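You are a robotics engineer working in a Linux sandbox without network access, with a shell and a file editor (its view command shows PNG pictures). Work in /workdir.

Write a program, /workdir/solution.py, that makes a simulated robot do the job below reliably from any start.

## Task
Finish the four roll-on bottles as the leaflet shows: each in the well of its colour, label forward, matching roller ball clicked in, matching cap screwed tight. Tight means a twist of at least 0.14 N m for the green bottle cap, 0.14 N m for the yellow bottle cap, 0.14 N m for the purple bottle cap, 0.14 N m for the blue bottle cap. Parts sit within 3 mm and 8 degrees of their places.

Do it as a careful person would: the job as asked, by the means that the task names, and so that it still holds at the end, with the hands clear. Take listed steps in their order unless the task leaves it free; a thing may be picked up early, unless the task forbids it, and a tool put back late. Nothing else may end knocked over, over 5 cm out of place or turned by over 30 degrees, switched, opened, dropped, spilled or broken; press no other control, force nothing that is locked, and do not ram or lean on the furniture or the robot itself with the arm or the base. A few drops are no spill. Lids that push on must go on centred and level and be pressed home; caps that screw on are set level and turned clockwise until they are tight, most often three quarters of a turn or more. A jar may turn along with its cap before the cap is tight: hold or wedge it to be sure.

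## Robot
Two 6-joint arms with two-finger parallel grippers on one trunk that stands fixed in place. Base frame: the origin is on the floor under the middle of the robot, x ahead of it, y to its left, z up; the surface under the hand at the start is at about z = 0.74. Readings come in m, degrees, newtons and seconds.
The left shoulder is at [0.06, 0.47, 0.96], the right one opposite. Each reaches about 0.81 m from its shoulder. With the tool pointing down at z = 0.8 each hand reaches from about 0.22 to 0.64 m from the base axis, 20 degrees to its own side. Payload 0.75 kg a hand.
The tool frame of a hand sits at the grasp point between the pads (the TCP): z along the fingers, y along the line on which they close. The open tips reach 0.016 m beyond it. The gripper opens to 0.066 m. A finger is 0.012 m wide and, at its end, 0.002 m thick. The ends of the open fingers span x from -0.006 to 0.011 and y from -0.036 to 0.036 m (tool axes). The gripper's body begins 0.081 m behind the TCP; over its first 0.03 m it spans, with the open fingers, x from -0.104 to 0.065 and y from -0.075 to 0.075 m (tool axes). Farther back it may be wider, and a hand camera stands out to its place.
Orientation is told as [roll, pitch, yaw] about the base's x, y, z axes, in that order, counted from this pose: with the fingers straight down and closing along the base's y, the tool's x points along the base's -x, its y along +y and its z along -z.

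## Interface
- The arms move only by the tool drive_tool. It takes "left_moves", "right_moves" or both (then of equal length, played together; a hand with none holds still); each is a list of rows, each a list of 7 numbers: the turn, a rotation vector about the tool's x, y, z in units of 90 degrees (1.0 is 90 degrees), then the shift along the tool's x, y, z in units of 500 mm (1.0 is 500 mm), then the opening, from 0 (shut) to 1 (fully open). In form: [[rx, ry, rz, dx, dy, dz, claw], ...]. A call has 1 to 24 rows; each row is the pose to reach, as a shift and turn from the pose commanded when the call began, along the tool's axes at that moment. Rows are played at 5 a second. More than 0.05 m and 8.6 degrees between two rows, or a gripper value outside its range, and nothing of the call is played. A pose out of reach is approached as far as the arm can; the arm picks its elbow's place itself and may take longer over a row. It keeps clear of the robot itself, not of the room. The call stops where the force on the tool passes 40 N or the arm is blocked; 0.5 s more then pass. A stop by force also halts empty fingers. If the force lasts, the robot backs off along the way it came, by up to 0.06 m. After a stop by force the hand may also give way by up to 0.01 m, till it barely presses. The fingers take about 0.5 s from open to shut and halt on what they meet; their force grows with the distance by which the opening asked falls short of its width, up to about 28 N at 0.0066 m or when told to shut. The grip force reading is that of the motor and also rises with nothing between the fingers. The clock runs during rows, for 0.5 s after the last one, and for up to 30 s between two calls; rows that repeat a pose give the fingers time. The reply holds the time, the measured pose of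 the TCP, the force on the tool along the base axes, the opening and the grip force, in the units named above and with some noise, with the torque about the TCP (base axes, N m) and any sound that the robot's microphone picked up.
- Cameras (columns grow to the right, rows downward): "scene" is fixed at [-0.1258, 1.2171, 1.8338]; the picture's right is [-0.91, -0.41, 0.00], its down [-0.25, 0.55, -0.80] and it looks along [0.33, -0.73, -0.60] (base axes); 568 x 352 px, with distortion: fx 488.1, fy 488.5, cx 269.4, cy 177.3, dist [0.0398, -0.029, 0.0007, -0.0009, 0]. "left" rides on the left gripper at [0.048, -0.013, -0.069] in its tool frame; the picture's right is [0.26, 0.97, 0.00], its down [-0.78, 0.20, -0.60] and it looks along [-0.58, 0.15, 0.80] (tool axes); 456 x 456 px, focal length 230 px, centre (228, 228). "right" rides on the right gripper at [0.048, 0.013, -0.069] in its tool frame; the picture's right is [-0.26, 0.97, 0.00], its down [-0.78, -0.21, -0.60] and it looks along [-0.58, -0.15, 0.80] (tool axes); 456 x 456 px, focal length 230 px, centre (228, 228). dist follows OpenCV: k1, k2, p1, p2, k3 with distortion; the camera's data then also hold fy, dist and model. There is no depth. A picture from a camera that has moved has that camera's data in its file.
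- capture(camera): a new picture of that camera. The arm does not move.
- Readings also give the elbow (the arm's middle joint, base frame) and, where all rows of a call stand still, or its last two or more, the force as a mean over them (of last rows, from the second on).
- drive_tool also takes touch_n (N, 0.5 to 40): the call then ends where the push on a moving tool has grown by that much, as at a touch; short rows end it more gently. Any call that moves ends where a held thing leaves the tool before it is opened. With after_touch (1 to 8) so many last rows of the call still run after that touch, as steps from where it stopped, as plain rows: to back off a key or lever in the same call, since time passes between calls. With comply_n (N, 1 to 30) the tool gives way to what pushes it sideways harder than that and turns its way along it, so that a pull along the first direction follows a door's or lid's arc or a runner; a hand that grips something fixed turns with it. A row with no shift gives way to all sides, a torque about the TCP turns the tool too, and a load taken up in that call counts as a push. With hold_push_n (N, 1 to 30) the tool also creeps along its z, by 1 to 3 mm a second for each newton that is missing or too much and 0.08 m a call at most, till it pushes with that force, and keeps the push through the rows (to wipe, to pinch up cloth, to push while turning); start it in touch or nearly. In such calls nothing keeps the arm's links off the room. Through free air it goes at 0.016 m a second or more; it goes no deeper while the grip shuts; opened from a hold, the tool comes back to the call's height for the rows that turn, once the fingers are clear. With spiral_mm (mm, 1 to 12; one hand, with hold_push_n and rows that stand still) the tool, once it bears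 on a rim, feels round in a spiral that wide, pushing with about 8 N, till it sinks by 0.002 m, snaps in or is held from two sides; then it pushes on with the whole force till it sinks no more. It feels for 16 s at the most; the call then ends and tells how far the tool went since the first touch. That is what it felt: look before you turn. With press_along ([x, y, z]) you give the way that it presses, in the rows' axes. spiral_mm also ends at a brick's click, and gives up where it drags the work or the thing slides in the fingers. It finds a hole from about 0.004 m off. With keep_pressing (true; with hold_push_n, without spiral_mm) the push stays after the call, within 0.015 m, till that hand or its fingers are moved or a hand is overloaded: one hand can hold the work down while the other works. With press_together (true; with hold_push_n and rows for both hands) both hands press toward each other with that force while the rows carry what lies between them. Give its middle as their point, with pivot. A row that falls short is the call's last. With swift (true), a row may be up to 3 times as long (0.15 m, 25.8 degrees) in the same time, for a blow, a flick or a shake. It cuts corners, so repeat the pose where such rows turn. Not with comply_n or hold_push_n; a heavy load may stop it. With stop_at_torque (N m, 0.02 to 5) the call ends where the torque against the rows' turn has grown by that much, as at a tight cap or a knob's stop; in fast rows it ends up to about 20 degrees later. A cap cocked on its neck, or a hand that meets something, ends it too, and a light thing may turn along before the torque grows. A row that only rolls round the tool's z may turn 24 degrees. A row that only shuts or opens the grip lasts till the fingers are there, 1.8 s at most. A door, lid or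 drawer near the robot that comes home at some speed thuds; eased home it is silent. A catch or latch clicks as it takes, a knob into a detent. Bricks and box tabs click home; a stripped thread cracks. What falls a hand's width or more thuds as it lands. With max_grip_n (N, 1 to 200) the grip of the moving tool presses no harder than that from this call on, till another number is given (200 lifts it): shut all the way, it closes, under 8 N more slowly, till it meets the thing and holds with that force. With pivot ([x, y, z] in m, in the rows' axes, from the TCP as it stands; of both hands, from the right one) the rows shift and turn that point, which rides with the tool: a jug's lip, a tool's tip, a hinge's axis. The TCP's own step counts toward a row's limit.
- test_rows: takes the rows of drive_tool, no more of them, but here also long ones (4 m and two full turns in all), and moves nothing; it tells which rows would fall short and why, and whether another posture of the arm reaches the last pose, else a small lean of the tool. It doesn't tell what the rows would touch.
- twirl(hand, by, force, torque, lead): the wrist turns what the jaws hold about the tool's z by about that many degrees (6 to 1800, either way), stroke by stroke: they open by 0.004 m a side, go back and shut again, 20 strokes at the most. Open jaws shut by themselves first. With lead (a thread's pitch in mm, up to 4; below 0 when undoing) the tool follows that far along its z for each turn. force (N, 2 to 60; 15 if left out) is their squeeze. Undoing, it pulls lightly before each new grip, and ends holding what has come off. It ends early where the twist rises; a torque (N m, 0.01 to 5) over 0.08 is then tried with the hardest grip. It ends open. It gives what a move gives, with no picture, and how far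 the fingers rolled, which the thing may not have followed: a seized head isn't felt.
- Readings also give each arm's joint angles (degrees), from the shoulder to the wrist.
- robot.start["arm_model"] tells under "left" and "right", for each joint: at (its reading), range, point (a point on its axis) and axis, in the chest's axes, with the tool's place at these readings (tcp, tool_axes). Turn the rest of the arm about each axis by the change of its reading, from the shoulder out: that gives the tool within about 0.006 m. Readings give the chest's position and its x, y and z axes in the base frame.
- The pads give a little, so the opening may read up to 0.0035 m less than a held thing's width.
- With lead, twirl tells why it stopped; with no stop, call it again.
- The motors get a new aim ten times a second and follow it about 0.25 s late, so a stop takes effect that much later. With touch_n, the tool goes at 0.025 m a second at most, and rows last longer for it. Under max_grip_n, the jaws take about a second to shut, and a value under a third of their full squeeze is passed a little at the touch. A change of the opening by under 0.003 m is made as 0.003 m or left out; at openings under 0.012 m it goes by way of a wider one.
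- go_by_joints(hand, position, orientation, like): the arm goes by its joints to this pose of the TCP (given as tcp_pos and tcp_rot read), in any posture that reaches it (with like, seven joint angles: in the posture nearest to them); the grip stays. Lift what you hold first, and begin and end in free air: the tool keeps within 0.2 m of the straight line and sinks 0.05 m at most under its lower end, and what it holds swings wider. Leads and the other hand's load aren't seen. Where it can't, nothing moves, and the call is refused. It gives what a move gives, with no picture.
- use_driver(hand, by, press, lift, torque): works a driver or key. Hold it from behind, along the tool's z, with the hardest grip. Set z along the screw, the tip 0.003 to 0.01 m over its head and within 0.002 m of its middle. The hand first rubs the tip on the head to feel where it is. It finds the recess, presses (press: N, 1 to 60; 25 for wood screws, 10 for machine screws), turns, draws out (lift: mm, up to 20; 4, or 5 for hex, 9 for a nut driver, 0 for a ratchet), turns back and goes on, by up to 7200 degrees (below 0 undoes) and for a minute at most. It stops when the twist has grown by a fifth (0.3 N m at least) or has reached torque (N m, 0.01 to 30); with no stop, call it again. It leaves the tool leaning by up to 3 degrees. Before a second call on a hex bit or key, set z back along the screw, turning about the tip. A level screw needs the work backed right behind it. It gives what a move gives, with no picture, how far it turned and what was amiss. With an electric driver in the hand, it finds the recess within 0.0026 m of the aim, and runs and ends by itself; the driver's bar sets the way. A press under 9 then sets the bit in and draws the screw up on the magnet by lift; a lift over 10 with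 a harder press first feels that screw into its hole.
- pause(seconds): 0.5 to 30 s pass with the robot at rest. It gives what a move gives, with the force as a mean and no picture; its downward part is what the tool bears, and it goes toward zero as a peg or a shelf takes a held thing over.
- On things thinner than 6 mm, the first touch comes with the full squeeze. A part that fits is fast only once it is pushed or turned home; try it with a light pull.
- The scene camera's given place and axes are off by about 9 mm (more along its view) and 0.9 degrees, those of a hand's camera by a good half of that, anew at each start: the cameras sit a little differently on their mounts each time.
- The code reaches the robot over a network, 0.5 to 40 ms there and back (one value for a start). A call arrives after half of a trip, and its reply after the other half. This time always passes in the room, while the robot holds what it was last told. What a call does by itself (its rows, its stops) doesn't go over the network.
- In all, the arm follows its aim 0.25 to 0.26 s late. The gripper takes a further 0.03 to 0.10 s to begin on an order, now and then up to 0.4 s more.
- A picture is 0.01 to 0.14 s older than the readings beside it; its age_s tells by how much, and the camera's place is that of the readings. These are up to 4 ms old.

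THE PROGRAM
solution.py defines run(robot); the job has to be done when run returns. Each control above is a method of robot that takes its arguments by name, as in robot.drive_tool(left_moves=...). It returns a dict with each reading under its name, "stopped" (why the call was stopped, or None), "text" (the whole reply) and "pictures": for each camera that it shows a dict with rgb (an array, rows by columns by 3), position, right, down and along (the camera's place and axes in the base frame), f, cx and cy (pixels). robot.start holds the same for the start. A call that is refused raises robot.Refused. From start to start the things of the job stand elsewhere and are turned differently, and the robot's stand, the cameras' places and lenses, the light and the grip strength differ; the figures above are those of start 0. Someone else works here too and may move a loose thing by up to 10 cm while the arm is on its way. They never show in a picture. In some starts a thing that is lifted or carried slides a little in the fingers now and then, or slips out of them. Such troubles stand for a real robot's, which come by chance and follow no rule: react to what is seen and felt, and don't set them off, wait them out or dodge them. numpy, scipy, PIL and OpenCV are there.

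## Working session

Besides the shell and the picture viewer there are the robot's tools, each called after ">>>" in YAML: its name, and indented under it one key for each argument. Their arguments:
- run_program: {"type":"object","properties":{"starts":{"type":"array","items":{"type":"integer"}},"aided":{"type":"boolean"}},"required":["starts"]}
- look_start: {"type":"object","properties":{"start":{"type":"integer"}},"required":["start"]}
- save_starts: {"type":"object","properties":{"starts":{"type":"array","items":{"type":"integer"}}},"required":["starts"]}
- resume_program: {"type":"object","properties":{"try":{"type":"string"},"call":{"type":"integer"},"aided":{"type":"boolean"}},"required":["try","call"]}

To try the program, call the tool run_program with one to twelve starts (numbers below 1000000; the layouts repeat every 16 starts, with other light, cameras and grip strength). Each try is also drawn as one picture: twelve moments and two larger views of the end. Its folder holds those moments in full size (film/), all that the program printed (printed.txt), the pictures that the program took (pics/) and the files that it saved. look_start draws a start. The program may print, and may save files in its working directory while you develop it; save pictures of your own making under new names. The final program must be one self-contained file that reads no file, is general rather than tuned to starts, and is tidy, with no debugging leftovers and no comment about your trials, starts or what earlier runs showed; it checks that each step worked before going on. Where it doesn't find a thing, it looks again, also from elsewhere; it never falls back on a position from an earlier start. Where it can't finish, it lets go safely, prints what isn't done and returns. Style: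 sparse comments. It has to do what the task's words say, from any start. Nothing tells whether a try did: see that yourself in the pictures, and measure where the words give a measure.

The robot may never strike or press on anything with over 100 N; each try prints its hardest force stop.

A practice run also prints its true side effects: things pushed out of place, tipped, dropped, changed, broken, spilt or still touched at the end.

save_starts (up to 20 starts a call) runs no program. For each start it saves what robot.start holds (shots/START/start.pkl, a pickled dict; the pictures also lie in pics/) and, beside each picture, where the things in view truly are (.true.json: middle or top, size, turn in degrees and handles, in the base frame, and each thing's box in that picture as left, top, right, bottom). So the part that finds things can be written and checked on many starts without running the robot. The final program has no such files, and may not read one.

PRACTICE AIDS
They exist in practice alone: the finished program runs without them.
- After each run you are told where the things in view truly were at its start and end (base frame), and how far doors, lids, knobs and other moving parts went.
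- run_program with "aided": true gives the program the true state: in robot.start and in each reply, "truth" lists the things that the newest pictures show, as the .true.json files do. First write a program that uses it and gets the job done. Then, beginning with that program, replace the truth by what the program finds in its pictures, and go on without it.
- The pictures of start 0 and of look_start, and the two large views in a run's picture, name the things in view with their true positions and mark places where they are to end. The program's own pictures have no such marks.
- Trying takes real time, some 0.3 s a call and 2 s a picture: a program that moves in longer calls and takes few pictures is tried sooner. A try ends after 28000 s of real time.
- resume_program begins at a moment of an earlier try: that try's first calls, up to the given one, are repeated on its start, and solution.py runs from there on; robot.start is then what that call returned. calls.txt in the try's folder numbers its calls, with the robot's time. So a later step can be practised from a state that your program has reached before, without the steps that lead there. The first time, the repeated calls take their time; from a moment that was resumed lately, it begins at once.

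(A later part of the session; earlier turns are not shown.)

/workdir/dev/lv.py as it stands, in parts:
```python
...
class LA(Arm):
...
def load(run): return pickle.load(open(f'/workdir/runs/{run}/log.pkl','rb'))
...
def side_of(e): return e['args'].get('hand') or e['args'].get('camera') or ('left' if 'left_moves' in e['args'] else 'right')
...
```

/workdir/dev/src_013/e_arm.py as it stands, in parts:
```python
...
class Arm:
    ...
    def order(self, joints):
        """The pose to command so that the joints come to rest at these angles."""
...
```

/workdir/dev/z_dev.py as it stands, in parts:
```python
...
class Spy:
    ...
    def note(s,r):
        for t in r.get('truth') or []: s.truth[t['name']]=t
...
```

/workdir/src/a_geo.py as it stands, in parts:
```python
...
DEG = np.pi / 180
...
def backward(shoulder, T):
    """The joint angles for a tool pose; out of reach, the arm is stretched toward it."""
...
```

```bash
cd /workdir; cat src/b_vis.py; cat dev/ed.py dev/lv.py dev/crop.py dev/t37.py dev/t34.py dev/sm.py dev/mv.py; ls runs
```

```text
# ---------------------------------------------------------------- pictures

WOOD = np.array([0.32, -0.46])
MOUNTS = {'left': pose(turn(np.radians([-31.15, -23.98, 72.42])), [0.0478, -0.0127, -0.069]),
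          'right': pose(turn(np.radians([-25.7, -33.37, 100.8])), [0.0478, 0.0127, -0.069])}
BLADE = np.array([[8.09, 0.3, 15.56], [7.9, 1.93, 15.97], [-1.49, 0, 14.31], [18.69, 24.43, -36.39],
                  [-27.33, 7.26, -57.08], [18, 5.5, -37.8], [-1.3, 1, 13.8]]) * MM
KNUCKLE = np.array([[18, 5, -34], [25, 5, -41], [25, 26, -41], [19, 26, -35], [20, 6, -62], [20, 27, -62],
                    [-27, 7, -53], [-27, 7, -62], [-27, 26, -62], [25, 6, -52], [25, 27, -52]]) * MM


def jaws(shape, width):
    return [(shape + [0, width / 2, 0]) * [1, sign, 1] for sign in (-1, 1)]


def sample(image, uv):
    uv = uv.astype(np.float32)
    return cv2.remap(image, uv[..., 0], uv[..., 1], cv2.INTER_LINEAR, borderMode=cv2.BORDER_REPLICATE)


class View:
    """A hand camera's picture; u and v are its log colour ratios, balanced on the wooden table."""

    def __init__(self, picture, arm=None, joints=None, width=0.066):
        self.rgb = np.asarray(picture['rgb'], np.float32)
        self.f, self.centre = picture['f'], np.array([picture['cx'], picture['cy']]) - 0.5
        self.arm, self.joints, self.width = arm, joints, width
        smooth = cv2.GaussianBlur(self.rgb, (0, 0), 0.7)
        log = np.log(smooth + 4)
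        u, v, self.value = log[..., 0] - log[..., 1], log[..., 2] - log[..., 1], smooth.max(2)
        wood = (abs(u - WOOD[0] - 0.03) < 0.15) & (abs(v - WOOD[1]) < 0.25) & (self.value > 60)
        self.wood = np.array([np.median(u[wood]), np.median(v[wood])]) if wood.mean() > 0.05 else WOOD
        cast = np.clip(self.wood - WOOD, -0.1, 0.1) * 0.7
        self.u, self.v = (u - cast[0]).astype(np.float32), (v - cast[1]).astype(np.float32)
        self.scores = {}

    @property
    def tool(self):
        return self.arm.tool_at(self.joints)

    @property
    def camera(self):
        return self.tool @ self.arm.mount

    def fingers(self):
        back = inv(self.arm.mount)
        return [apply(back, jaw) for shape in (BLADE, KNUCKLE) for jaw in jaws(shape, self.width)]

    def score(self, name):
        if name not in self.scores:
            u, v, value = self.u, self.v, self.value
            if name == 'green':
                m = np.minimum(ramp(u + 0.06 * v, 0.1, -0.1), ramp(v - 0.3 * u, -0.15, -0.35)) * ramp(value, 14, 30)
            elif name == 'blue':
                m = np.minimum(ramp(u + 0.3 * v, 0.02, -0.14), ramp(v, -0.34, -0.16)) * ramp(value, 20, 38)
            elif name == 'purple':
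                m = np.minimum(ramp(u, 0.04, 0.18), ramp(v + 1.2 * u, 0.2, 0.52))
                m = np.minimum(m, ramp(u - 0.6 * v, 0.72, 0.54)) * ramp(value, 20, 38)
            elif name == 'yellow':
                m = np.minimum(ramp(u + 0.1 * v, 0.48, 0.34), ramp(u, -0.02, 0.1))
                m = np.minimum(m, ramp(v + 0.9 * (u - 0.28), -0.62, -0.92)) * ramp(value, 30, 55)
            elif name == 'amber':
                m = np.minimum(ramp(v, -0.7, -1.0), ramp(u, 0.42, 0.54)) * ramp(value, 14, 30)
            else:
                m = -0.8 * np.log(value + 10)
            self.scores[name] = m.astype(np.float32)
        return self.scores[name]

    def project(self, points):
        return points[..., :2] / np.maximum(points[..., 2:], 1e-3) * self.f + self.centre

    def within(self, uv, margin=3):
        return ((uv > margin) & (uv < np.array(self.value.shape[::-1]) - 1 - margin)).all(-1)

    def on_plane(self, uv, height, camera):
        ray = camera[:3, :3] @ np.append((uv - self.centre) / self.f, 1)
        return camera[:3, 3] + ray * (height - camera[2, 3]) / min(ray[2], -1e-3)

    def mask(self, shapes, grow=0):
        m = np.zeros(self.value.shape, np.uint8)
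        for shape in shapes:
            if shape[:, 2].min() > 0.002:
                cv2.fillConvexPoly(m, np.round(Hull(self, shape).uv).astype(np.int32), 1)
        return cv2.dilate(m, np.ones((2 * grow + 1,) * 2, np.uint8)) > 0


class Hull:
    """The outline of a convex shape in a picture."""

    def __init__(self, view, shape):
        uv = view.project(shape)
        order = cv2.convexHull(uv.astype(np.float32), returnPoints=False)[:, 0]
        self.points, self.uv = shape[order], uv[order]
        edge = np.roll(self.uv, -1, 0) - self.uv
        self.lengths = np.linalg.norm(edge, axis=1) + 1e-9
        self.normals = np.column_stack([edge[:, 1], -edge[:, 0]]) / self.lengths[:, None]

    def holds(self, uv, margin=0.):
        return (uv @ self.normals.T - (self.uv * self.normals).sum(1) < margin).all(1)

    def samples(self, step):
        ends = np.concatenate([[0], np.cumsum(self.lengths)])
        along = np.arange(step / 2, min(ends[-1], 4000), step)
        k = np.searchsorted(ends, along) - 1
        a = along - ends[k]
        sharp = (self.normals * np.roll(self.normals, 1, 0)).sum(1) < 0.8
        keep = ~(sharp[k] & (a < 1.2) | np.roll(sharp, -1)[k] & (self.lengths[k] - a < 1.2))
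        a = (a / self.lengths[k])[:, None]
        start, end = self.points[k], np.roll(self.points, -1, 0)[k]
        a = a * start[:, 2:] / (a * start[:, 2:] + (1 - a) * end[:, 2:])
        return (start * (1 - a) + end * a)[keep], self.normals[k][keep]


def outline(view, shapes, covers, step=2.):
    """Points (camera frame) and picture normals on the visible border of a union of convex shapes."""
    hulls = [Hull(view, shape) for shape in shapes if shape[:, 2].min() > 0.01]
    covers = [Hull(view, shape) for shape in covers if shape[:, 2].min() > 0.002]
    rows = [np.zeros((0, 5))]
    for hull in hulls:
        points, normals = hull.samples(step)
        uv = view.project(points)
        keep = view.within(uv)
        for other in hulls:
            if other is not hull:
                keep &= ~other.holds(uv + 0.6 * normals, 0.3)
        for cover in covers:
            keep &= ~cover.holds(uv, 2.5)
        rows.append(np.hstack([points, normals])[keep])
    rows = np.vstack(rows)
    return rows[:, :3], rows[:, 3:]


def find_edges(view, name, uv, normals, reach):
    """How far along each normal the colour ends, and how clear that edge is."""
    half = int(2 * reach)
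    t = np.arange(-half - 6, half + 7) * 0.5
    total = np.cumsum(sample(view.score(name), uv[:, None] + t[:, None] * normals[:, None]), 1)
    i = np.arange(6, 2 * half + 7)
    fall = (total[:, i - 1] - total[:, i - 5] - total[:, i + 4] + total[:, i]) / 4
    best = np.argmax(fall * (1 - 0.35 * (t[i] / reach) ** 2), 1)
    offset, fine = t[i][best], np.arange(-12, 13) * 0.25
    for _ in range(2):
        profile = sample(view.rgb, uv[:, None] + (offset[:, None] + fine)[..., None] * normals[:, None])
        contrast = profile[:, 2:6].mean(1) - profile[:, -6:-2].mean(1)
        level = np.einsum('ntc,nc->nt', profile, contrast)
        slope = np.maximum(level[:, :-2] - level[:, 2:], 0)[:, 3:-3] ** 2
        offset = offset + (slope * fine[4:-4]).sum(1) / (slope.sum(1) + 1e-9)
    strength = np.linalg.norm(contrast, axis=1) / (profile.mean((1, 2)) + 40)
    return offset, ramp(fall[np.arange(len(uv)), best], 0.2, 0.45) * ramp(strength, 0.04, 0.15)


class Fit:
    """Moves a rigid model until its outline lies on the picture's colour edges.

    model(T) lists (colour, shapes, covers) in the camera frame for the model's pose T there. The guess
    is trusted to spread (three shifts, three turns) along axes, given in the camera frame.
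    """

    def __init__(self, view, model, guess, spread, axes=None, start=None, reaches=(6, 4, 3, 2)):
        self.T = guess if start is None else start
        self.good = self.seen = self.shown = 0.
        self.axes = np.eye(3) if axes is None else axes
        prior = np.diag(np.append(spread, 0.15) ** -2.)
        for reach in reaches:
            found = self.measure(view, model, reach)
            if found is None:
                return
            J, offset, clear = found
            back = np.append(self.difference(guess), 0)
            x, scale = np.zeros(7), max(0.5, 0.3 * reach)
            for _ in range(6):
                weight = clear / (1 + ((offset - J @ x) / scale) ** 2) ** (2 if reach <= 3 else 1) / (1.4 * scale) ** 2
                data = J.T @ (J * weight[:, None])
                x = np.linalg.solve(data + prior, J.T @ (weight * offset) + prior @ back)
            self.T = pose(turn(self.axes @ x[3:6]) @ self.T[:3, :3], self.T[:3, 3] + self.axes @ x[:3])
        error = offset - J @ x
        hits = clear * np.exp(-0.5 * (error / 0.8) ** 4)
        self.good, self.seen, self.shown = hits.mean(), 2 * hits.sum(), 2 * len(hits)
        pull = J.T @ (weight * error)
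        share = data[:6, 6] / (data[6, 6] + prior[6, 6])
        self.information = data[:6, :6] - np.outer(share, data[6, :6])
        self.pull = pull[:6] - share * (pull[6] - prior[6, 6] * x[6])

    def difference(self, T):
        """The shift and turn from the fitted pose to T, along the fit's axes."""
        spin = Rotation.from_matrix(T[:3, :3] @ self.T[:3, :3].T).as_rotvec()
        return np.concatenate([(T[:3, 3] - self.T[:3, 3]) @ self.axes, spin @ self.axes])

    def measure(self, view, model, reach):
        rows = []
        for name, shapes, covers in model(self.T):
            points, normals = outline(view, shapes, covers)
            if len(points):
                g = np.column_stack([normals, -(normals * points[:, :2]).sum(1) / points[:, 2]]) * view.f / points[:, 2:]
                rows.append(np.column_stack([g @ self.axes, np.cross(points - self.T[:3, 3], g) @ self.axes,
                                             np.ones(len(g)),
                                             *find_edges(view, name, view.project(points), normals, reach)]))
        if sum(map(len, rows)) < 8:
            return None
        rows = np.vstack(rows)
        return rows[:, :7], rows[:, 7], rows[:, 8]


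def best_shift(view, model, T, shifts, blur=1.5):
    """Of the shifts (camera frame), the one that puts the model's outline best on its colour's edge."""
    total = np.zeros(len(shifts))
    for name, shapes, covers in model(T):
        points, normals = outline(view, shapes, covers, 5.)
        if len(points):
            uv, score = view.project(points + shifts[:, None]), cv2.GaussianBlur(view.score(name), (0, 0), blur)
            total += np.clip(sample(score, uv - 2.5 * normals) - sample(score, uv + 2.5 * normals), -0.1, 0.6).sum(1)
    return shifted(T, shifts[np.argmax(total)])


def lattice(reach, step):
    ticks = [np.arange(-r, r + 1e-9, step) for r in np.broadcast_to(reach, 3)]
    return np.stack(np.meshgrid(*ticks), -1).reshape(-1, 3)


def find_mount(views, side):
    """The camera's true place on the hand, from where it sees the open fingers."""
    first = views[0]
    mean = View(dict(rgb=np.mean([view.rgb for view in views], 0), f=first.f,
                     cx=first.centre[0] + 0.5, cy=first.centre[1] + 0.5))
    pairs = list(zip(jaws(BLADE, first.width), jaws(KNUCKLE, first.width)))

    def model(T):
        return [('dark', [apply(T, blade)], [apply(T, knuckle)]) for blade, knuckle in pairs]

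    guess = inv(MOUNTS[side])
    start = best_shift(mean, model, guess, lattice(18 * MM, 1.5 * MM))
    fit = Fit(mean, model, guess, [5 * MM] * 3 + [0.3 * DEG] * 3, start=start, reaches=(6, 4, 3, 2, 2))
    return inv(fit.T), fit.good


def sub(f,a,b):
    f='/workdir/src/'+f; s=open(f).read(); assert s.count(a)==1,(f,a,s.count(a)); open(f,'w').write(s.replace(a,b))
def between(f,a,b,new):
    f='/workdir/src/'+f; s=open(f).read(); i=s.index(a); j=s.index(b,i) if b else len(s); open(f,'w').write(s[:i]+new+s[j:])
# lv.py run from to [p]  : lists calls; with p draws the pictures
exec(open('/workdir/dev/off.py').read())
import os
class LA(Arm):
    def __init__(s,side,d): s.side=side; s.shoulder=np.array([.06,.47*SIDES[side],.96]); s.errors=d['errors']; s.mount=d['mount']; s.told_mount=d['told']; s.grasp=d['grasp']; s.held=None; s.goal=d['goal']; s.width=d['width']; s.joints=d['joints']
def load(run): return pickle.load(open(f'/workdir/runs/{run}/log.pkl','rb'))
_F={}
def picfile(run,e):
    if run not in _F:
        fs=sorted(glob.glob(f"/workdir/runs/{run}/pics/*_*.png"),key=lambda f:int(os.path.basename(f).split('_')[0])); caps=[x['n'] for x in load(run) if x['name']=='capture']; _F[run]=dict(zip(caps,fs[len(fs)-len(caps):]))
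    return _F[run][e['n']]
def view_of(run,e,later=None):
    s=e['args']['camera']; a=LA(s,(later or e)['arms'][s]); p=dict(e['pic'],rgb=cv2.imread(picfile(run,e))[...,::-1])
    return View(p,a,backward(a.shoulder,camera_pose(p)@inv(a.told_mount)),e['arms'][s]['width'])
def world_of(e,arms=None):
    W=World(arms or [LA(s,e['arms'][s]) for s in SIDES])
    for t in [W.rack,*W.parts.values()]: t.state,t.T=e['things'][str(t)]
    return W
def side_of(e): return e['args'].get('hand') or e['args'].get('camera') or ('left' if 'left_moves' in e['args'] else 'right')
def overlay(run,e,nxt,k=2):
    v=view_of(run,e); W=world_of(nxt); im=None; d=nxt['arms'][v.arm.side]
    for t in W.known():
        T=v.tool@d['grasp'] if d['held']==str(t) else t.T
        sh=PATCHES if t.kind=='rack' else BODIES[t.kind]
        im=draw(v,[apply(inv(v.camera)@T,s) for s in sh],(255,0,0) if t.state!='held' else (0,255,255),im,k)
    return im[::-1,::-1]
def full(run,n):
    L=load(run); e=[x for x in L if x['n']==n][0]; W=world_of(e); S=pickle.load(open(sorted(glob.glob(f'/workdir/runs/{run}/state_*.pkl'))[0],'rb'))
    W.room=Room.__new__(Room); W.room.__dict__.update(S['room'])
    for a in W.arms:
        h=e['arms'][a.side]['held']; a.held=[t for t in W.parts.values() if str(t)==h][0] if h else None
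    return W,e
if __name__=='__main__':
    run=sys.argv[1]; L=load(run); a,b=int(sys.argv[2]),int(sys.argv[3]); ims=[]; lab=[]; np.set_printoptions(precision=1)
    for i,e in enumerate(L):
        if not a<=e['n']<=b: continue
        s=side_of(e); r=e['reply']; st='/'.join(x.split(':')[0] for x in e['stack'][2:] if not x.startswith(('play','follow','call','work','g:','attempt','body')))
        if e['name']=='capture':
            if 'p' not in sys.argv[4:]: print(e['n'],'LOOK',s,st)
            else: ims.append(overlay(run,e,L[min(i+1,len(L)-1)])); lab.append('%d %s'%(e['n'],st[-40:]))
        elif 'p' not in sys.argv[4:]:
            A=LA(s,e['arms'][s]); A.note(r); G=A.tool_at(A.goal); T=A.tool
            print(e['n'],s[0],st[-44:],len(e['args'].get(s+'_moves',[])),'t%.0f'%r['time_s'],'p',(T[:3,3]-[0,0,TABLE])/MM,'err',(T-G)[:3,3]/MM,'%.1f'%(norm(untwist(inv(G)@T)[3:])/DEG),'F',A.force,'Tz %.2f'%A.torque[2],'w%.1f'%(A.width/MM),'g%.0f'%r[s+'_grasp_force'],r['stopped'] or '')
    if ims:
        n=len(ims); cols=2 if n<=4 else 3 if n<=9 else 4 if n<=16 else 5
        montage(ims,cols,'/workdir/v/a.png',min(1,1800/cols/912),lab)
# crop.py run size n1 n2 ... : zoomed crops about the held thing or the TCP, plain and with overlay
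exec(open('/workdir/dev/lv.py').read().split("if __name__")[0])
run=sys.argv[1]; h=int(sys.argv[2]); L=load(run); ims=[]; lab=[]; k=max(2,int(round(225/h)))
for i,e in enumerate(L):
    if e['name']=='capture' and str(e['n']) in sys.argv[3:]:
        v=view_of(run,e); c=v.project(apply(inv(v.arm.mount),[0,0,.014])); c=np.clip(c,h,456-h).astype(int)
        o=overlay(run,e,L[min(i+1,len(L)-1)],k)[::-1,::-1]; p=cv2.resize(((v.rgb/255)**.75*255).astype('u1'),None,fx=k,fy=k,interpolation=cv2.INTER_CUBIC)
        for im in (p,o): ims.append(im[(c[1]-h)*k:(c[1]+h)*k,(c[0]-h)*k:(c[0]+h)*k][::-1,::-1]); lab.append(e['n'])
montage(ims,4,'/workdir/v/a.png',1,lab)
# t37.py run from to: insertion trace with truth
exec(open('/workdir/dev/lv.py').read().split("if __name__")[0])
np.set_printoptions(precision=1)
run=sys.argv[1]; L=load(run)
for e in L:
    st=[x.split(':')[0] for x in e['stack']]; s=side_of(e); d=e['arms'][s]
    if not int(sys.argv[2])<=e['n']<=int(sys.argv[3]) or e['name']!='drive_tool' or not d['held'] or 'fetch' in st or 'travel' in st: continue
    c,k=d['held'].split(); W=world_of(e); seat=seats(W,W.parts[k,c])[0]; A=LA(s,d); A.note(e['reply']); T=A.tool@d['grasp']; G=A.tool_at(A.goal)@d['grasp']
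    TR={t['name']:t for t in e['reply'].get('truth') or []}; t=TR.get(NAME[k]%c); r=TR.get('bottle rack'); tt=''
    if t and r:
        R=rot_z(r['yaw']*DEG); w=np.array(r['centre'])+R@[(COLOURS.index(c)-1.5)*.055,.006,0]; tt='true %s yaw %.0f tilt %d'%((np.array(t['centre'])-w)[:2]/MM,wrap(t['yaw']-r['yaw'],360),t['tilt'])
    print(e['n'],[x for x in st if x not in('move','follow','play','call')][-1],'goal',(G-seat)[:3,3]/MM,'at',(T-seat)[:3,3]/MM,'F',A.force,tt)
exec(open('/workdir/dev/lv.py').read().split("if __name__")[0])
np.set_printoptions(precision=1)
# screwing summary
for run in sys.argv[1:]:
    L=load(run); print(run); line=''; cur=None; prev=None; tot=0
    for i,e in enumerate(L):
        st='/'.join(x.split(':')[0] for x in e['stack'])
        if '/screw/' not in st or e['name']!='drive_tool': continue
        s=side_of(e); A=LA(s,e['arms'][s]); A.note(e['reply']); P=A.tool[:3,3]
        if 'travel' in st:
            if 'park' in st: continue
            caps=[k for k,(state,T) in e['things'].items() if 'cap' in k and state=='fitted']
            new=caps[-1]
            if new!=cur: print(line); line='  %s:'%new; cur=new; prev=None; tot=0; fresh=True
            elif not line.endswith('|'): line+=' |'
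            continue
        if fresh: line+=' #%d %s lean %.0f '%(e['n'],s[0],np.degrees(np.arccos(-A.tool[2,2]))); fresh=False
        T={t['name']:t for t in e['reply'].get('truth') or []}; c=T.get(cur.split()[0]+' bottle cap')
        if c:
            if prev is not None: tot+=wrap(prev-c['yaw'],360)
            prev=c['yaw']
        rows=e['args'][s+'_moves']
        if 'screw/follow' in st and rows[0][6]==0:
            if tot>600 or e['reply']['stopped'] or A.torque[2]>.16 or not c: line+=' %s:%.0f%s'%('%.0f'%tot if c else '?',A.torque[2]*100,'!' if e['reply']['stopped'] else '')
    print(line)
# sm.py runs : one line per part: takes, put-downs, hovers, wiggles, presses, in-hand slides
exec(open('/workdir/dev/lv.py').read().split("if __name__")[0])
np.set_printoptions(precision=1)
for run in sys.argv[1:]:
    L=load(run); out=''; lastg={}; laststep=None
    for i,e in enumerate(L):
        st=[x.split(':')[0] for x in e['stack']]; s=side_of(e); d=e['arms'][s]; nx=L[min(i+1,len(L)-1)]['arms'][s]; S='/'.join(st)
        step=[x for x in st if x.startswith(('set_','make_room','recover'))][:1]
        if step!=laststep and step: out+=' '+{'set_bottle':'B','set_roller':'R','set_cap':'C','make_room':'M','recover':'REC'}[step[0]]+':'
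        laststep=step
        if e['name']=='capture':
            if 'find' in st: out+='f'
            elif 'examine' in st: out+='e'
            elif 'measure_rack' in st: out+='K'
            elif 'hover' in st: out+='h'
            elif 'put_down' in st: out+='d'
            elif 'inspect' in st: out+='i '
            if d['held'] and nx['held'] and ('hover' in st or 'put_down' in st):
                x=untwist(nx['grasp']@inv(d['grasp'])); p=norm((nx['grasp']-d['grasp'])[:3,3])/MM; a=norm(x[3:])/DEG
                if p>1.5 or a>2.5: out+='<#%d %.1fmm %.0fd>'%(e['n'],p,a)
        elif 'take/open_to' in S and e['args'][s+'_moves'][0][6]==0: out+='T' if e['reply'][s+'_gripper_width']>.01 else 'miss'
        elif 'wiggle' in st: out+='w'
        elif 'press' in st: out+='P' if 'snap' in e['reply']['text'] else 'p'
        if e['reply'].get('stopped') and 'screw' not in st: out+='[STOP#%d]'%e['n']
        if 'out of reach' in e['reply']['text']: out+='[reach#%d]'%e['n']
    print(run[-2:] if 0 else run,out)
# mv.py run : when did things truly move (aided runs), while not held
exec(open('/workdir/dev/lv.py').read().split("if __name__")[0])
for run in sys.argv[1:]:
    L=load(run); last={}; print(run)
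    for e in L:
        for t in e['reply'].get('truth') or []:
            c=np.array(t['centre']); p=last.get(t['name'])
            mine=[k for k in e['things'] if t['name']==('bottle rack' if k=='rack' else NAME[k.split()[1]]%k.split()[0])]
            st=e['things'][mine[0]][0] if mine else 'other'
            if p and norm(c-p[0])>.004 and st!='held' and p[2]!='held': print('  ',t['name'],'between',p[1],e['n'],p[0],c,t['yaw'],t['tilt'],st)
            last[t['name']]=(c,e['n'],st)
002_start1
003_start0
004_start0
005_start0
005_start2
005_start9
006_start17
006_start20
007_start0
007_start1
007_start10
007_start12
007_start14
007_start15
007_start2
007_start3
007_start5
007_start6
007_start7
007_start9
008_start0
008_start1
009_start1
010_start1
011_start1
012_start1
013_start0
013_start1
013_start2
013_start3
013_start5
013_start7
014_start3
015_start3
016_start32
016_start33
016_start34
016_start35
016_start36
016_start37
016_start38
016_start39
```

```bash
cd /workdir; cp -r src dev/src_016; python3 dev/sm.py $(cd runs; ls -d 016*); python3 dev/t37.py 016_start33 60 135
```

```text
016_start32  B:Thi TdThi Thi TdThwhi  R:Td<#232 1.6mm 0d>ThPi TdThPi i TdThPi i Th<#369 2.1mm 0d>Pi i  C:eThi  REC: C: REC: C: REC: C: REC: C: REC: C:eThi Ki i eThi i eTdThi i 
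016_start33 fffff B:Thwhwhwhwi  REC: B:eeTdThi TdThi  R:ThPi i TdThPi i ThPi i  C:eThi i eThi i eThi  REC: C: REC: C: REC: C: REC: C: REC:
016_start34  B:eThi Thwi Thwi Thwi  R:ThpPi i Th<#223 3.9mm 0d>Pi i ThPi i ThPi  C:eTdThi  REC: C: REC: C: REC: C: REC: C:i eThi Ki  REC: C: REC: C: REC: C:i eThi  REC: C: REC: C: REC: C: REC: C: REC: C:ThKhi i 
016_start35  B:TdThi i eThi Thwi eThi  R:TdTh<#222 3.0mm 0d>KhKhKhKhK REC:d<#253 3.0mm 0d> R:ThPi i Th<#300 2.3mm 0d>Pi i TdffTdThPi i ThPi i  C:eTdThi  REC: C: REC: C:[reach#541]i eTdmissemissmissemissmiss REC: C:missmissmissmissmissmissfffeTd REC: C:missemissmissmissemissmiss REC: C:ffe REC: C:eTdmissmissmissmissfemissmiss REC:[reach#879] C:Thi  REC: C:i eTdeThi [reach#1059]i 
016_start36  B:Thi Thwi Thi Thwhwhwhi  R:ThPi i TdThPi i ThPi i TdThPi  C:TdThi  REC: C: REC: C: REC: C: REC: C: REC: C:eTdThi Ki  REC: C: REC: C: REC: C: REC: C: REC: C:eThi Ki i TdThi  REC: C: REC: C: REC: C: REC: C: REC:
016_start37  M:Td B:eThwhi eTdThi eThi Thwhwi  R:ThpPi TdThPi ThPi ThPi  C:Thi  REC: C: REC: C: REC: C: REC: C: REC: C:eThi Ki  REC: C: REC: C:i TdThi i eTdThi i 
016_start38  B:Thwhi eThi Thi eeThwi  R:TdThPi Td<#262 2.3mm 0d>ThPi ThPi ThPi  C:eThi i eTdThi  REC: C: REC: C: REC: C: REC: C: REC: C:eThi Ki i eThi  REC: C:i 
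016_start39  M:TdTd<#76 4.0mm 0d> B:fThi Thwi TdThi eTdThi  R:ThPi i TdThwhwhPi i ThPi ThPi i  C:TdTh<#446 4.1mm 0d>wi  REC: C: REC: C: REC: C: REC: C: REC: C:eThKhi i eThi  REC: C: REC: C: REC: C: REC: C: REC: C:Thi  REC: C: REC: C: REC: C: REC: C: REC:
70 line_up goal [ 0.1 -1.  37.7] at [-0.3  0.8 35.5] F [0.2 1.5 0.9] true [ 0.  -0.5] yaw 0 tilt 2
71 line_up goal [ 0.1 -1.  31.7] at [-0.1 -0.6 31.2] F [0.1 0.4 1.3] true [ 0.  -2.5] yaw 0 tilt 2
72 line_up goal [ 0.1 -1.  27.7] at [-0.6 -1.  25.9] F [ 1.1 -1.9  0.4] true [ 0.  -2.5] yaw 0 tilt 1
73 line_up goal [ 0.1 -1.  26.7] at [-0.9 -1.8 26.2] F [ 7.  -7.3 -3.1] true [ 0.  -3.5] yaw 0 tilt 1
74 line_up goal [ 0.1 -1.  25.7] at [ 0.4 -0.3 26.2] F [-5.5  5.1 -0.4] true [ 1.  -1.5] yaw 0 tilt 1
75 line_up goal [ 0.1 -1.  25.2] at [ 0.7 -1.5 26.6] F [-3.6  4.9 -0.1] true [ 1.  -2.5] yaw 0 tilt 1
76 line_up goal [ 0.1 -1.  24.7] at [ 1.4 -0.3 26.3] F [-5.2  6.3 -0.2] true [ 2.  -1.5] yaw 0 tilt 1
77 sink goal [ 0.1 -1.  20.7] at [ 0.6 -0.3 21.3] F [-0.3  1.2  5.4] true [ 1.  -1.5] yaw 0 tilt 1
78 wiggle goal [ 0.1 -1.  17.3] at [ 0.5 -0.2 21.2] F [-10.3  11.    6.2] true [ 1.  -1.5] yaw 0 tilt 2
79 sink goal [ 0.1 -1.  17.3] at [ 0.7 -0.3 21. ] F [ 0.   2.7 13.2] true [ 1.  -1.5] yaw 0 tilt 2
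80 insert goal [ 0.8 -0.4 21. ] at [ 0.4 -0.2 21.3] F [-5.4  5.6  3. ] true [ 1.  -1.5] yaw 0 tilt 2
81 insert goal [ 0.1 -1.  36.7] at [ 0.8 -1.  34.6] F [ 1.3 -1.7 -4.5] true [ 2.  -2.5] yaw 0 tilt 1
84 line_up goal [ 0.2 -1.1 37.9] at [-1.7  1.1 33.7] F [-2.   2.8  0.4] true [-1.  -0.5] yaw 0 tilt 2
85 line_up goal [ 0.2 -1.1 31.9] at [ 0.9 -3.1 34.2] F [-6.5  5.7  0.1] true [ 1.  -4.5] yaw 0 tilt 1
86 line_up goal [ 0.2 -1.1 27.9] at [-0.8 -0.6 26.7] F [0.4 0.1 1.8] true [ 0.  -2.5] yaw 0 tilt 2
87 line_up goal [ 0.2 -1.1 26.9] at [ 2.8 -1.4 28.3] F [-6.   6.3 -0.4] true [ 3.  -3.5] yaw 0 tilt 1
88 line_up goal [ 0.2 -1.1 25.9] at [-1.1  1.3 23.5] F [ 7.2 -6.9 -2.8] true [-1.  -0.5] yaw 0 tilt 2
89 line_up goal [ 0.2 -1.1 25.4] at [ 1.9 -2.9 27.6] F [-5.9  7.1 -0.3] true [ 2.  -4.5] yaw 0 tilt 1
90 line_up goal [ 0.2 -1.1 24.9] at [-2.  1. 22.] F [ 6.2 -6.6 -2.7] true [-1.  -0.5] yaw 0 tilt 2
91 sink goal [ 0.2 -1.1 20.9] at [ 2. -2. 24.] F [-6.9  5.7 -1.1] true [ 2.  -3.5] yaw 0 tilt 1
92 sink goal [ 0.2 -1.1 17.4] at [ 2.5 -1.8 22.8] F [ 2.9 -0.8  9.8] true [ 3.  -3.5] yaw 0 tilt 1
93 wiggle goal [ 0.2 -1.1 18.8] at [ 0.5 -1.2 22.7] F [-6.3  7.5  1.6] true [ 1.  -2.5] yaw 0 tilt 1
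94 sink goal [ 0.2 -1.1 18.8] at [ 1.3 -0.6 21.6] F [ 4.9 -2.2  9.4] true [ 1.  -1.5] yaw 0 tilt 1
95 insert goal [ 1.4 -0.7 21.6] at [ 1.2 -0.6 21.6] F [ 0.7 -0.5  6.4] true [ 1.  -1.5] yaw 1 tilt 1
96 insert goal [ 0.2 -1.1 36.9] at [ 0.2 -1.7 38.3] F [ 1.6 -1.6 -3.6] true [ 1.  -3.5] yaw 0 tilt 1
99 line_up goal [ 1.6 -0.8 37.9] at [ 3.2 -1.4 36.8] F [-6.8  5.7 -0.1] true [ 4.  -3.5] yaw 0 tilt 1
100 line_up goal [ 1.6 -0.8 31.9] at [-0.6  1.1 29.4] F [ 8.  -7.7 -2.1] true [ 0.  -0.5] yaw 0 tilt 2
101 line_up goal [ 1.6 -0.8 27.9] at [-0.3  2.9 24.7] F [-2.4  2.4  0.1] true [1.  1.5] yaw 0 tilt 2
102 line_up goal [ 1.6 -0.8 26.9] at [ 3.1 -1.9 30.9] F [-6.   6.2  0.3] true [ 3.  -3.5] yaw 0 tilt 1
103 line_up goal [ 1.6 -0.8 25.9] at [ 1.2  0.1 26.2] F [ 1.2 -1.5  0.9] true [ 2.  -1.5] yaw 0 tilt 2
104 line_up goal [ 1.6 -0.8 25.4] at [ 0.8 -0.4 25.2] F [-1.5  1.   1.9] true [ 1.  -2.5] yaw 0 tilt 2
105 line_up goal [ 1.6 -0.8 24.9] at [ 3.  -4.5 26. ] F [-5.5  5.5 -0.2] true [ 3.  -5.5] yaw 0 tilt 1
106 sink goal [ 1.6 -0.8 20.9] at [ 3.2 -3.7 24.3] F [-4.   2.5  4.1] true [ 3.  -4.5] yaw 0 tilt 1
107 sink goal [ 1.6 -0.8 17.4] at [ 3.3 -3.7 24.2] F [ 3.5 -4.  10.6] true [ 3.  -4.5] yaw 0 tilt 1
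108 wiggle goal [ 1.6 -0.8 20.2] at [ 1.3 -0.6 22.2] F [-7.6  8.6  3.2] true [ 2.  -2.5] yaw 1 tilt 1
109 sink goal [ 1.6 -0.8 20.2] at [ 1.5 -0.7 22.3] F [-8.1  8.3  3.6] true [ 2.  -2.5] yaw 1 tilt 1
110 sink goal [ 1.6 -0.8 16.7] at [ 1.6 -0.8 22.2] F [-9.3  9.6  4.9] true [ 2.  -2.5] yaw 1 tilt 1
111 insert goal [ 1.7 -0.9 22.2] at [ 1.6 -0.8 22.4] F [-6.3  6.7  3.4] true [ 2.  -2.5] yaw 1 tilt 1
112 insert goal [ 1.6 -0.8 36.9] at [ 1.2 -0.5 36.9] F [ 1.9 -1.4 -3.8] true [ 2.  -1.5] yaw 0 tilt 1
115 line_up goal [-1.3 -1.1 37.9] at [-1.7 -0.  36.7] F [ 0.7 -0.4  0.7] true [-1.  -1.5] yaw 0 tilt 2
116 line_up goal [-1.3 -1.1 31.9] at [-1.  -1.1 32. ] F [-5.9  5.9  0.1] true [ 0.  -2.5] yaw 0 tilt 2
117 line_up goal [-1.3 -1.1 27.9] at [-2.7  0.5 24.1] F [-0.3  0.9  0.1] true [-2.  -1.5] yaw 0 tilt 2
118 line_up goal [-1.3 -1.1 26.9] at [-0.9 -1.9 28.9] F [-5.9  6.7 -0.7] true [ 0.  -3.5] yaw 0 tilt 1
119 line_up goal [-1.3 -1.1 25.9] at [-2.2 -0.  21.7] F [ 0.1 -0.4  1.6] true [-2.  -1.5] yaw 0 tilt 2
120 line_up goal [-1.3 -1.1 25.4] at [-0.2 -0.6 27. ] F [-5.2  6.  -0.2] true [ 0.  -2.5] yaw 0 tilt 2
121 line_up goal [-1.3 -1.1 24.9] at [-3.1 -1.1 22.8] F [-3.3  2.5  0.2] true [-3.  -2.5] yaw 0 tilt 2
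122 sink goal [-1.3 -1.1 20.9] at [-0.3 -3.7 25.7] F [-6.5  6.4 -0.4] true [ 0.  -4.5] yaw 0 tilt 1
123 sink goal [-1.3 -1.1 17.4] at [ 0.7 -3.6 24.2] F [ 2.2 -1.5  8.8] true [ 1.  -4.5] yaw 0 tilt 1
124 wiggle goal [-1.3 -1.1 20.2] at [ 0.7 -3.3 24.7] F [-5.5  5.1  0.1] true [ 1.  -4.5] yaw 0 tilt 1
125 sink goal [-1.3 -1.1 20.2] at [-0.5 -0.9 22.6] F [ 8.1 -8.6 -2.4] true [ 0.  -2.5] yaw 0 tilt 2
126 sink goal [-1.3 -1.1 16.7] at [ 0.   0.6 20.2] F [0.6 1.2 0.6] true [ 0.  -1.5] yaw 0 tilt 1
127 sink goal [-1.3 -1.1 13.2] at [ 0.   0.3 17. ] F [-0.7  1.6  2.8] true [ 0.  -1.5] yaw 0 tilt 1
128 sink goal [-1.3 -1.1  9.7] at [-0.2  0.5 13.2] F [-1.7  3.6  3.2] true [ 0.  -1.5] yaw 0 tilt 2
129 sink goal [-1.3 -1.1  6.2] at [-0.1  0.6 11.3] F [-1.5  2.4  2.8] true [ 0.  -1.5] yaw 0 tilt 2
130 sink goal [-1.3 -1.1  2.7] at [-0.2  0.6  7.9] F [-0.8  3.5  3.5] true [ 0.  -1.5] yaw 0 tilt 2
131 sink goal [-1.3 -1.1 -0.8] at [0.1 0.9 3.6] F [-1.7  3.3  3.7] true [ 0.  -0.5] yaw 0 tilt 2
132 sink goal [-1.3 -1.1 -4.3] at [0.1 0.6 2.2] F [-2.5  4.1  7.4] true [ 0.  -0.5] yaw 0 tilt 2
133 leave goal [0.2 0.5 2.2] at [-0.3  0.6  4.2] F [ 2.3 -2.4 -6.1] true [ 0.  -0.5] yaw 0 tilt 2
```

```bash
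cd /workdir; cat > dev/t38.py <<'E'
# per joint: movement, true lag beyond the sag model
exec(open('/workdir/dev/lv.py').read().split("if __name__")[0])
np.set_printoptions(precision=2,suppress=True,linewidth=200,formatter={'float':lambda x:'%5.2f'%x})
run=sys.argv[1]; L=load(run); prev={}
for e in L:
    s=side_of(e); d=e['arms'][s]
    if e['name']!='drive_tool': continue
    A=LA(s,d); A.note(e['reply']); A.way=d['way']; A.trim=d['trim']
    cmd=backward(A.shoulder,A.order(d['goal'])); A.way=A.way*0; A.trim=A.trim*0; base=backward(A.shoulder,A.order(A.joints))
    if int(sys.argv[2])<=e['n']<=int(sys.argv[3]):
        st=[x.split(':')[0] for x in e['stack']]
        print(e['n'],[x for x in st if x not in('move','follow','play','call')][-1][:7],'dq',np.clip((A.joints-prev[s])/DEG,-9,9),'lag',(cmd-base)/DEG,'err',(A.joints-d['goal'])/DEG)
    prev[s]=A.joints
E
python3 dev/t38.py 016_start33 82 105
```

```text
82 travel dq [-0.03 -0.85 -0.27  0.50  1.13 -0.39] lag [-0.17 -1.20 -0.26  0.03  0.20 -0.04] err [ 0.07  0.30 -0.19  0.12 -0.02 -0.08]
84 line_up dq [-0.11  0.48  1.07 -0.20 -1.15  0.42] lag [-0.12  0.97 -0.49 -0.14  0.28 -0.10] err [ 0.02 -0.08  0.94 -0.01 -0.46  0.22]
85 line_up dq [-0.11  0.54 -1.08 -0.05 -0.16 -0.00] lag [-0.02  0.87 -0.52 -0.16 -0.05 -0.32] err [-0.09  0.06 -0.53  0.01  0.16  0.05]
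86 line_up dq [ 0.12  0.16  1.12 -0.23 -0.85 -0.07] lag [ 0.12  0.92 -0.09  0.02  0.15  0.08] err [ 0.03 -0.06  0.36 -0.17 -0.17 -0.13]
87 line_up dq [-0.01  0.29 -0.90  0.56  0.19 -0.01] lag [ 0.11  0.71 -0.23 -0.14 -0.07  0.22] err [ 0.02  0.16 -0.59  0.40  0.14 -0.17]
88 line_up dq [ 0.03 -0.15  1.18 -0.31 -0.31  0.19] lag [ 0.08 -1.02  0.01 -0.43 -0.01  0.18] err [ 0.04 -0.06  0.53  0.11 -0.04 -0.01]
89 line_up dq [-0.02  0.18 -1.04 -0.18  0.03 -0.03] lag [-0.13  0.67 -0.14 -0.33 -0.09  0.24] err [ 0.02  0.08 -0.53 -0.07  0.05 -0.05]
90 line_up dq [ 0.02 -0.10  1.22 -0.06 -0.18  0.48] lag [-0.16 -1.09 -0.01  0.07 -0.03 -0.18] err [ 0.04 -0.06  0.66 -0.12 -0.07  0.41]
91 sink dq [-0.00  0.18 -0.67  0.16 -0.46 -0.46] lag [-0.18  0.85 -0.43 -0.05 -0.05 -0.13] err [ 0.03 -0.18 -0.22  0.08 -0.03 -0.16]
92 sink dq [ 0.10 -0.05  0.36 -0.17 -0.47 -0.04] lag [-0.28  1.17  0.28 -0.22 -0.01  0.25] err [ 0.13 -0.50 -0.04 -0.05 -0.07 -0.30]
93 wiggle dq [-0.15  0.01 -0.06  0.20  0.47 -0.34] lag [ 0.07  1.05 -0.63 -0.40  0.05  0.56] err [-0.02 -0.38 -0.03  0.13  0.23 -0.60]
94 sink dq [ 0.18 -0.14  0.56 -0.28 -0.62  0.39] lag [-0.11  1.19 -0.29 -0.12  0.32  0.16] err [ 0.16 -0.52  0.53 -0.15 -0.40 -0.21]
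95 insert dq [ 0.08  0.06 -0.11 -0.22  0.14  0.07] lag [-0.03  0.66  0.27 -0.05 -0.18 -0.13] err [ 0.08  0.02 -0.03 -0.22  0.10  0.08]
96 insert dq [-0.29 -0.98 -1.44  0.57  2.50 -0.59] lag [-0.11 -0.99 -0.68  0.02  0.33 -0.05] err [-0.04 -0.14  0.02  0.01 -0.05 -0.24]
97 travel dq [ 0.01 -0.76 -0.08  0.22  0.84  0.21] lag [ 0.20 -0.81 -0.64 -0.00  0.44  0.00] err [-0.10 -0.09  0.19  0.15 -0.26  0.12]
99 line_up dq [ 0.15  1.55 -1.20 -0.01 -0.21  0.03] lag [ 0.11  0.45  0.24 -0.38 -0.34  0.18] err [-0.01  0.46 -0.69  0.23  0.16 -0.06]
100 line_up dq [ 0.06  0.01  1.43 -0.45 -0.73  0.46] lag [ 0.07 -1.32  0.65 -0.16 -0.53 -0.07] err [ 0.04  0.06  0.34 -0.15  0.21  0.23]
101 line_up dq [ 0.13 -0.06  1.04 -0.03 -1.04  0.17] lag [-0.09  0.75 -0.34  0.23 -0.17 -0.52] err [ 0.17 -0.27  1.14 -0.14 -0.32  0.29]
102 line_up dq [-0.13  0.13 -1.41  0.09  0.33 -0.25] lag [-0.28  0.85 -0.51  0.23 -0.06 -0.45] err [ 0.04 -0.21 -0.33 -0.04  0.14  0.02]
103 line_up dq [-0.06  0.17  0.53  0.18 -0.18 -0.08] lag [-0.25  0.87  0.20  0.07 -0.50 -0.35] err [-0.02 -0.11  0.14  0.14  0.09 -0.08]
104 line_up dq [-0.06  0.07  0.06 -0.00 -0.14 -0.02] lag [-0.18  0.89  0.12 -0.33 -0.51 -0.01] err [-0.07 -0.08  0.18  0.15  0.01 -0.12]
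105 line_up dq [-0.03  0.38 -0.79 -0.32 -0.30  0.22] lag [ 0.10  0.58 -0.03 -0.13 -0.30 -0.12] err [-0.10  0.26 -0.64 -0.17 -0.23  0.08]
```

```bash
cd /workdir; ls runs/016_start33 runs/016_start36 runs/016_start39 | grep -v '^$' | tr '\n' ' '; grep -l spiral dev/*.py dev/src_013/* 2>/dev/null; cat runs/016_start36/printed.txt | cut -c1-200 | head -20; sed -n 1,3p runs/016_start36/calls.txt
```

```text
runs/016_start33: calls.txt film film.png log.pkl pics printed.txt solution.py state_138.pkl state_208.pkl state_257.pkl state_289.pkl state_334.pkl state_364.pkl state_443.pkl state_48.pkl state_542.pkl state_58.pkl runs/016_start36: calls.txt film film.png log.pkl pics printed.txt solution.py state_111.pkl state_144.pkl state_217.pkl state_245.pkl state_291.pkl state_318.pkl state_361.pkl state_48.pkl state_76.pkl state_766.pkl runs/016_start39: calls.txt film film.png log.pkl pics printed.txt solution.py state_121.pkl state_152.pkl state_199.pkl state_247.pkl state_276.pkl state_355.pkl state_384.pkl state_415.pkl state_48.pkl state_665.pkl state_80.pkl dev/b2.py
=survey 48 =make_room 48 =gb 76 =yb 111 =pb 144 =bb 217 =gr 245 =yr 291 =pr 318 =br 361 the green cap has moved
   #468 drive_tool ['screw:1729', 'follow:921', 'play:882'] | stopped in row 4 (left hand): the held thing left the tool; the commanded pose is now the measured one
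the arm was stopped: stopped in row 4 (left hand): the held thing left the tool; the commanded pose is now the measured one
   #479 drive_tool ['screw:1729', 'follow:921', 'play:882'] | stopped in row 6 (left hand): the held thing left the tool; the commanded pose is now the measured one
the arm was stopped: stopped in row 6 (left hand): the held thing left the tool; the commanded pose is now the measured one
   #490 drive_tool ['screw:1729', 'follow:921', 'play:882'] | stopped in row 7 (left hand): the held thing left the tool; the commanded pose is now the measured one
the arm was stopped: stopped in row 7 (left hand): the held thing left the tool; the commanded pose is now the measured one
   #501 drive_tool ['screw:1729', 'follow:921', 'play:882'] | stopped in row 9 (left hand): the held thing left the tool; the commanded pose is now the measured one
the arm was stopped: stopped in row 9 (left hand): the held thing left the tool; the commanded pose is now the measured one
   #512 drive_tool ['screw:1729', 'follow:921', 'play:882'] | stopped in row 9 (left hand): the held thing left the tool; the commanded pose is now the measured one
the arm was stopped: stopped in row 9 (left hand): the held thing left the tool; the commanded pose is now the measured one
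   #625 drive_tool ['screw:1729', 'follow:921', 'play:882'] | stopped in row 14 (left hand): the held thing left the tool; the commanded pose is now the measured one
the arm was stopped: stopped in row 14 (left hand): the held thing left the tool; the commanded pose is now the measured one
   #639 drive_tool ['screw:1729', 'follow:921', 'play:882'] | stopped in row 10 (left hand): the held thing left the tool; the commanded pose is now the measured one
the arm was stopped: stopped in row 10 (left hand): the held thing left the tool; the commanded pose is now the measured one
   #652 drive_tool ['screw:1729', 'follow:921', 'play:882'] | stopped in row 10 (left hand): the held thing left the tool; the commanded pose is now the measured one
the arm was stopped: stopped in row 10 (left hand): the held thing left the tool; the commanded pose is now the measured one
   #664 drive_tool ['screw:1729', 'follow:921', 'play:882'] | stopped in row 11 (left hand): the held thing left the tool; the commanded pose is now the measured one
the arm was stopped: stopped in row 11 (left hand): the held thing left the tool; the commanded pose is now the measured one
   #676 drive_tool ['screw:1729', 'follow:921', 'play:882'] | stopped in row 10 (left hand): the held thing left the tool; the commanded pose is now the measured one
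1 1.6 s go_by_joints
2 3.5 s go_by_joints
3 5.6 s drive_tool
```

```bash
cd /workdir; cat dev/b2.py | head -60; grep -l spiral runs/*/solution.py; grep -h -i spiral runs/*/printed.txt | cut -c1-300 | head
```

```text
def tr(job,name):
    t=job.robot.truth.get(name); return t and (t['centre'],t['yaw'],t['tilt'],t['foot_top_z'])
def show(job,arm,tag,ref):
    T=arm.tool@arm.grasp if arm.held else arm.tool
    print(tag,job.robot.n,'d',(T[:3,3]-ref[:3,3])/MM,'F',arm.force,'w %.1f'%(arm.width/MM))
def body(job):
    global VERBOSE
    W=job.world
    for n,c in enumerate(COLOURS):
        r=W.parts['roller',c]; b=W.parts['bottle',c]
        arm=job.fetch(r); g0=arm.grasp
        _,seat=Planner.seating(type('P',(),dict(world=W,thing=r,above=Obstacles(W,[r,b])))(),arm,arm.grasp)
        job.travel(arm,shifted(seat@inv(arm.grasp),.035*UP))
        v=arm.look(); ok=job.feel_in_hand(arm,v); print(c,'in hand',ok,untwist(arm.grasp@inv(g0))[3:]/DEG,(arm.grasp-g0)[:3,3]/MM,'lean',np.arccos(-arm.tool[2,2])/DEG*np.sign(-arm.tool[2,0]))
        tool=seat@inv(arm.grasp)
        arm.move(shifted(tool,.022*UP),learn=True); arm.move(shifted(tool,.012*UP),.04,learn=True); show(job,arm,'over',seat)
        mark(job,c+' roller over')
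        v=arm.look(); print(tr(job,c+' roller ball insert'),tr(job,c+' roll-on bottle'))
        VERBOSE=True
        if n%2==0:
            arm.move(shifted(tool,.005*UP),.03); show(job,arm,'down',seat)
            arm.move(shifted(tool,.001*UP),.03); show(job,arm,'down',seat); arm.look()
        down=[float(x) for x in arm.aim[:3,:3].T@-UP]
        arm.play([arm.aim]*10,hold_push_n=15,spiral_mm=4,press_along=down); show(job,arm,'spiral',seat)
        VERBOSE=False
        arm.look(); print(tr(job,c+' roller ball insert'),tr(job,c+' roll-on bottle'))
        job.let_go(arm); r.state='fitted'; r.T=seat
        arm.look(); print(tr(job,c+' roller ball insert'),tr(job,c+' roll-on bottle'))
        mark(job,c+' roller')
    job.park()
runs/009_start1/solution.py
spiral 203 d [-0.9  0.9  0.4] F [ 3.5 -3.6 10.1] w 14.3
spiral 224 d [ 1.2 -3.7  0.7] F [ 0.8 -0.5 10.3] w 14.5
```

```bash
cd /workdir; cut -c1-420 runs/009_start1/printed.txt | head -40
```

```text
green in hand True [ 0.1  0.6 -0.1] [ 0.8 -0.   2.2] lean 58.827917962808655
over 198 d [-0.3  0.4 11.4] F [0.1 0.3 2. ] w 14.3
== green roller over call 198 t 324 cpu 1
([0.459, 0.024, 0.839], 164.0, 0, [0.828, 0.851]) ([0.46, 0.024, 0.787], -90.0, 0, [0.75, 0.824])
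   #200 drive_tool ['move:875', 'follow:868', 'play:839'] | left joints allow a turn about the tool's z of: [290.0, -60.0]
down 200 d [-0.2  0.8  4.3] F [-0.4 -0.6  1.4] w 14.3
   #201 drive_tool ['move:875', 'follow:868', 'play:839'] | left joints allow a turn about the tool's z of: [290.0, -60.0]
down 201 d [-0.2  0.9  0.7] F [-0.9  2.5  3.2] w 14.3
   #202 capture ['dev:1506', 'body:1530', 'look:885'] | taken
   #203 drive_tool ['dev:1506', 'body:1532', 'play:839'] | left joints allow a turn about the tool's z of: [290.0, -50.0] ; the left tool went since the first touch: [-0.0016, 0.0009, -0.0004]
spiral 203 d [-0.9  0.9  0.4] F [ 3.5 -3.6 10.1] w 14.3
([0.459, 0.025, 0.829], 163.0, 1, [0.817, 0.84]) ([0.459, 0.025, 0.787], -90.0, 1, [0.75, 0.824])
([0.46, 0.025, 0.829], 162.0, 0, [0.817, 0.84]) ([0.46, 0.025, 0.787], -90.0, 0, [0.75, 0.824])
== green roller call 207 t 0 cpu 1
yellow in hand True [-0.1 -0.8  0.3] [ 0.3 -0.  -0.7] lean 70.53831793122185
over 222 d [-0.5 -0.1 11.6] F [-3.6  5.2  1.8] w 14.5
== yellow roller over call 222 t 370 cpu 2
([0.459, -0.031, 0.84], -180.0, 2, [0.828, 0.852]) ([0.461, -0.03, 0.787], -89.0, 0, [0.75, 0.824])
   #224 drive_tool ['dev:1506', 'body:1532', 'play:839'] | left joints allow a turn about the tool's z of: [290.0, -50.0] ; the left tool went since the first touch: [-0.0015, -0.0016, -0.0005]
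spiral 224 d [ 1.2 -3.7  0.7] F [ 0.8 -0.5 10.3] w 14.5
([0.461, -0.035, 0.829], 179.0, 2, [0.817, 0.841]) ([0.46, -0.032, 0.788], -90.0, 4, [0.75, 0.826])
([0.46, -0.03, 0.829], 179.0, 0, [0.817, 0.84]) ([0.46, -0.03, 0.787], -90.0, 0, [0.75, 0.824])
== yellow roller call 228 t 0 cpu 2
Traceback (most recent call last):
  File "solution.py", line 1506, in dev
    s.job=job; body(job)
               ~~~~^^^^^
  File "solution.py", line 1521, in body
    job.travel(arm,shifted(seat@inv(arm.grasp),.035*UP))
                           ~~~~^~~~~~~~~~~~~~~
ValueError: matmul: Input operand 0 does not have enough dimensions (has 0, gufunc core with signature (n?,k),(k,m?)->(n?,m?) requires 1)
```

```bash
cd /workdir; cat > /tmp/g.py <<'E'
import pickle,glob,re,collections
C=collections.Counter()
for f in glob.glob('/workdir/runs/01[3-6]*/log.pkl'):
    for e in pickle.load(open(f,'rb')):
        for l in e['reply']['text'].split('\n'):
            if not l.startswith(('left_','right_','chest','time_s','left joints','right joints')):
                C[e['name']+': '+re.sub(r'-?\d+(\.\d+)?','N',l)[:260]]+=1
for k,v in C.most_common(): print(v,k)
E
python3 /tmp/g.py; python3 dev/t34.py 016_start37 016_start38 016_start34 | cut -c1-250
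```

```text
1415 capture: taken
134 drive_tool: stops so far: N, the hardest at N N
47 drive_tool: stopped in row N (left hand): the held thing left the tool; the commanded pose is now the measured one
41 drive_tool: heard: snap
20 drive_tool: stopped in row N (right hand): the held thing left the tool; the commanded pose is now the measured one
3 drive_tool: left hand out of reach, approached as far as the arm can: row N (row N: the arm can't take that pose from this posture; short by N m and N degrees)
2 drive_tool: stopped in row N (left hand): the force on the tool passed its limit at N N (the readings are from after the stop); the commanded pose is now the measured one
2 pause: stops so far: N, the hardest at N N
1 drive_tool: left hand out of reach, approached as far as the arm can: row N (row N: joint N at its end (N is at the shoulder); short by N m and N degrees)
1 go_by_joints: stops so far: N, the hardest at N N
016_start37

  green cap: #407 l lean 0  657:4 716:23 722:23 720:5! | 723:12 722:27 721:1! | 723:12 723:21 721:-1! | 721:25 721:1! | 722:20 721:7!
  yellow cap: #542 l lean 0  660:5 719:27 722:19 722:19 720:2! | 722:21 722:21 720:5 722:20 722:24 720:3! | 722:19 722:20 722:18 722:23 722:18 722:14 722:18 722:20 722:22 722:22 722:18 722:20 722:21 722:23 721:24 722:26
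  purple cap: #705 l lean 10  605:4 656:7 696:8 722:16 722:28 722:23 722:16 722:22 722:20 722:17 722:31 722:22
  blue cap: #819 l lean 30  647:2 697:14 723:32 723:24
016_start38

  green cap: #387 l lean 0  661:3 720:27 723:26 724:30
  yellow cap: #482 l lean 0  653:1 711:22 722:16 720:0! | 722:15 720:-3! | 723:14 723:13 723:14 721:16 720:-3! | 723:14 723:18 723:18 722:14 721:-3! | 723:13 721:-5!
  purple cap: #628 l lean 10  607:4 657:3 697:6 723:18 723:35 723:25
  blue cap: #714 l lean 30  608:1 658:12 716:24 722:19 720:-4 719:-10! | 722:33 722:27 722:35
016_start34

  green cap: #352 l lean 0  660:4 719:26 722:30 719:1! | 722:27 719:4! | 719:13 718:1! | 719:2 719:-1! | 722:32 722:32 722:31
  yellow cap: #482 l lean 0  654:9 708:17 723:28 720:17 720:2! | 720:15 719:-3! | 720:10 719:0! | 723:26 723:28 723:27
  purple cap: #593 l lean 0  657:2 715:27 721:25 719:-2! | 722:6 722:13 722:14 722:22 719:1! | 723:11 722:20 720:3! | 722:25 720:1! | 721:28 720:3!
  blue cap: #731 l lean 10  658:3 716:29 724:43
```

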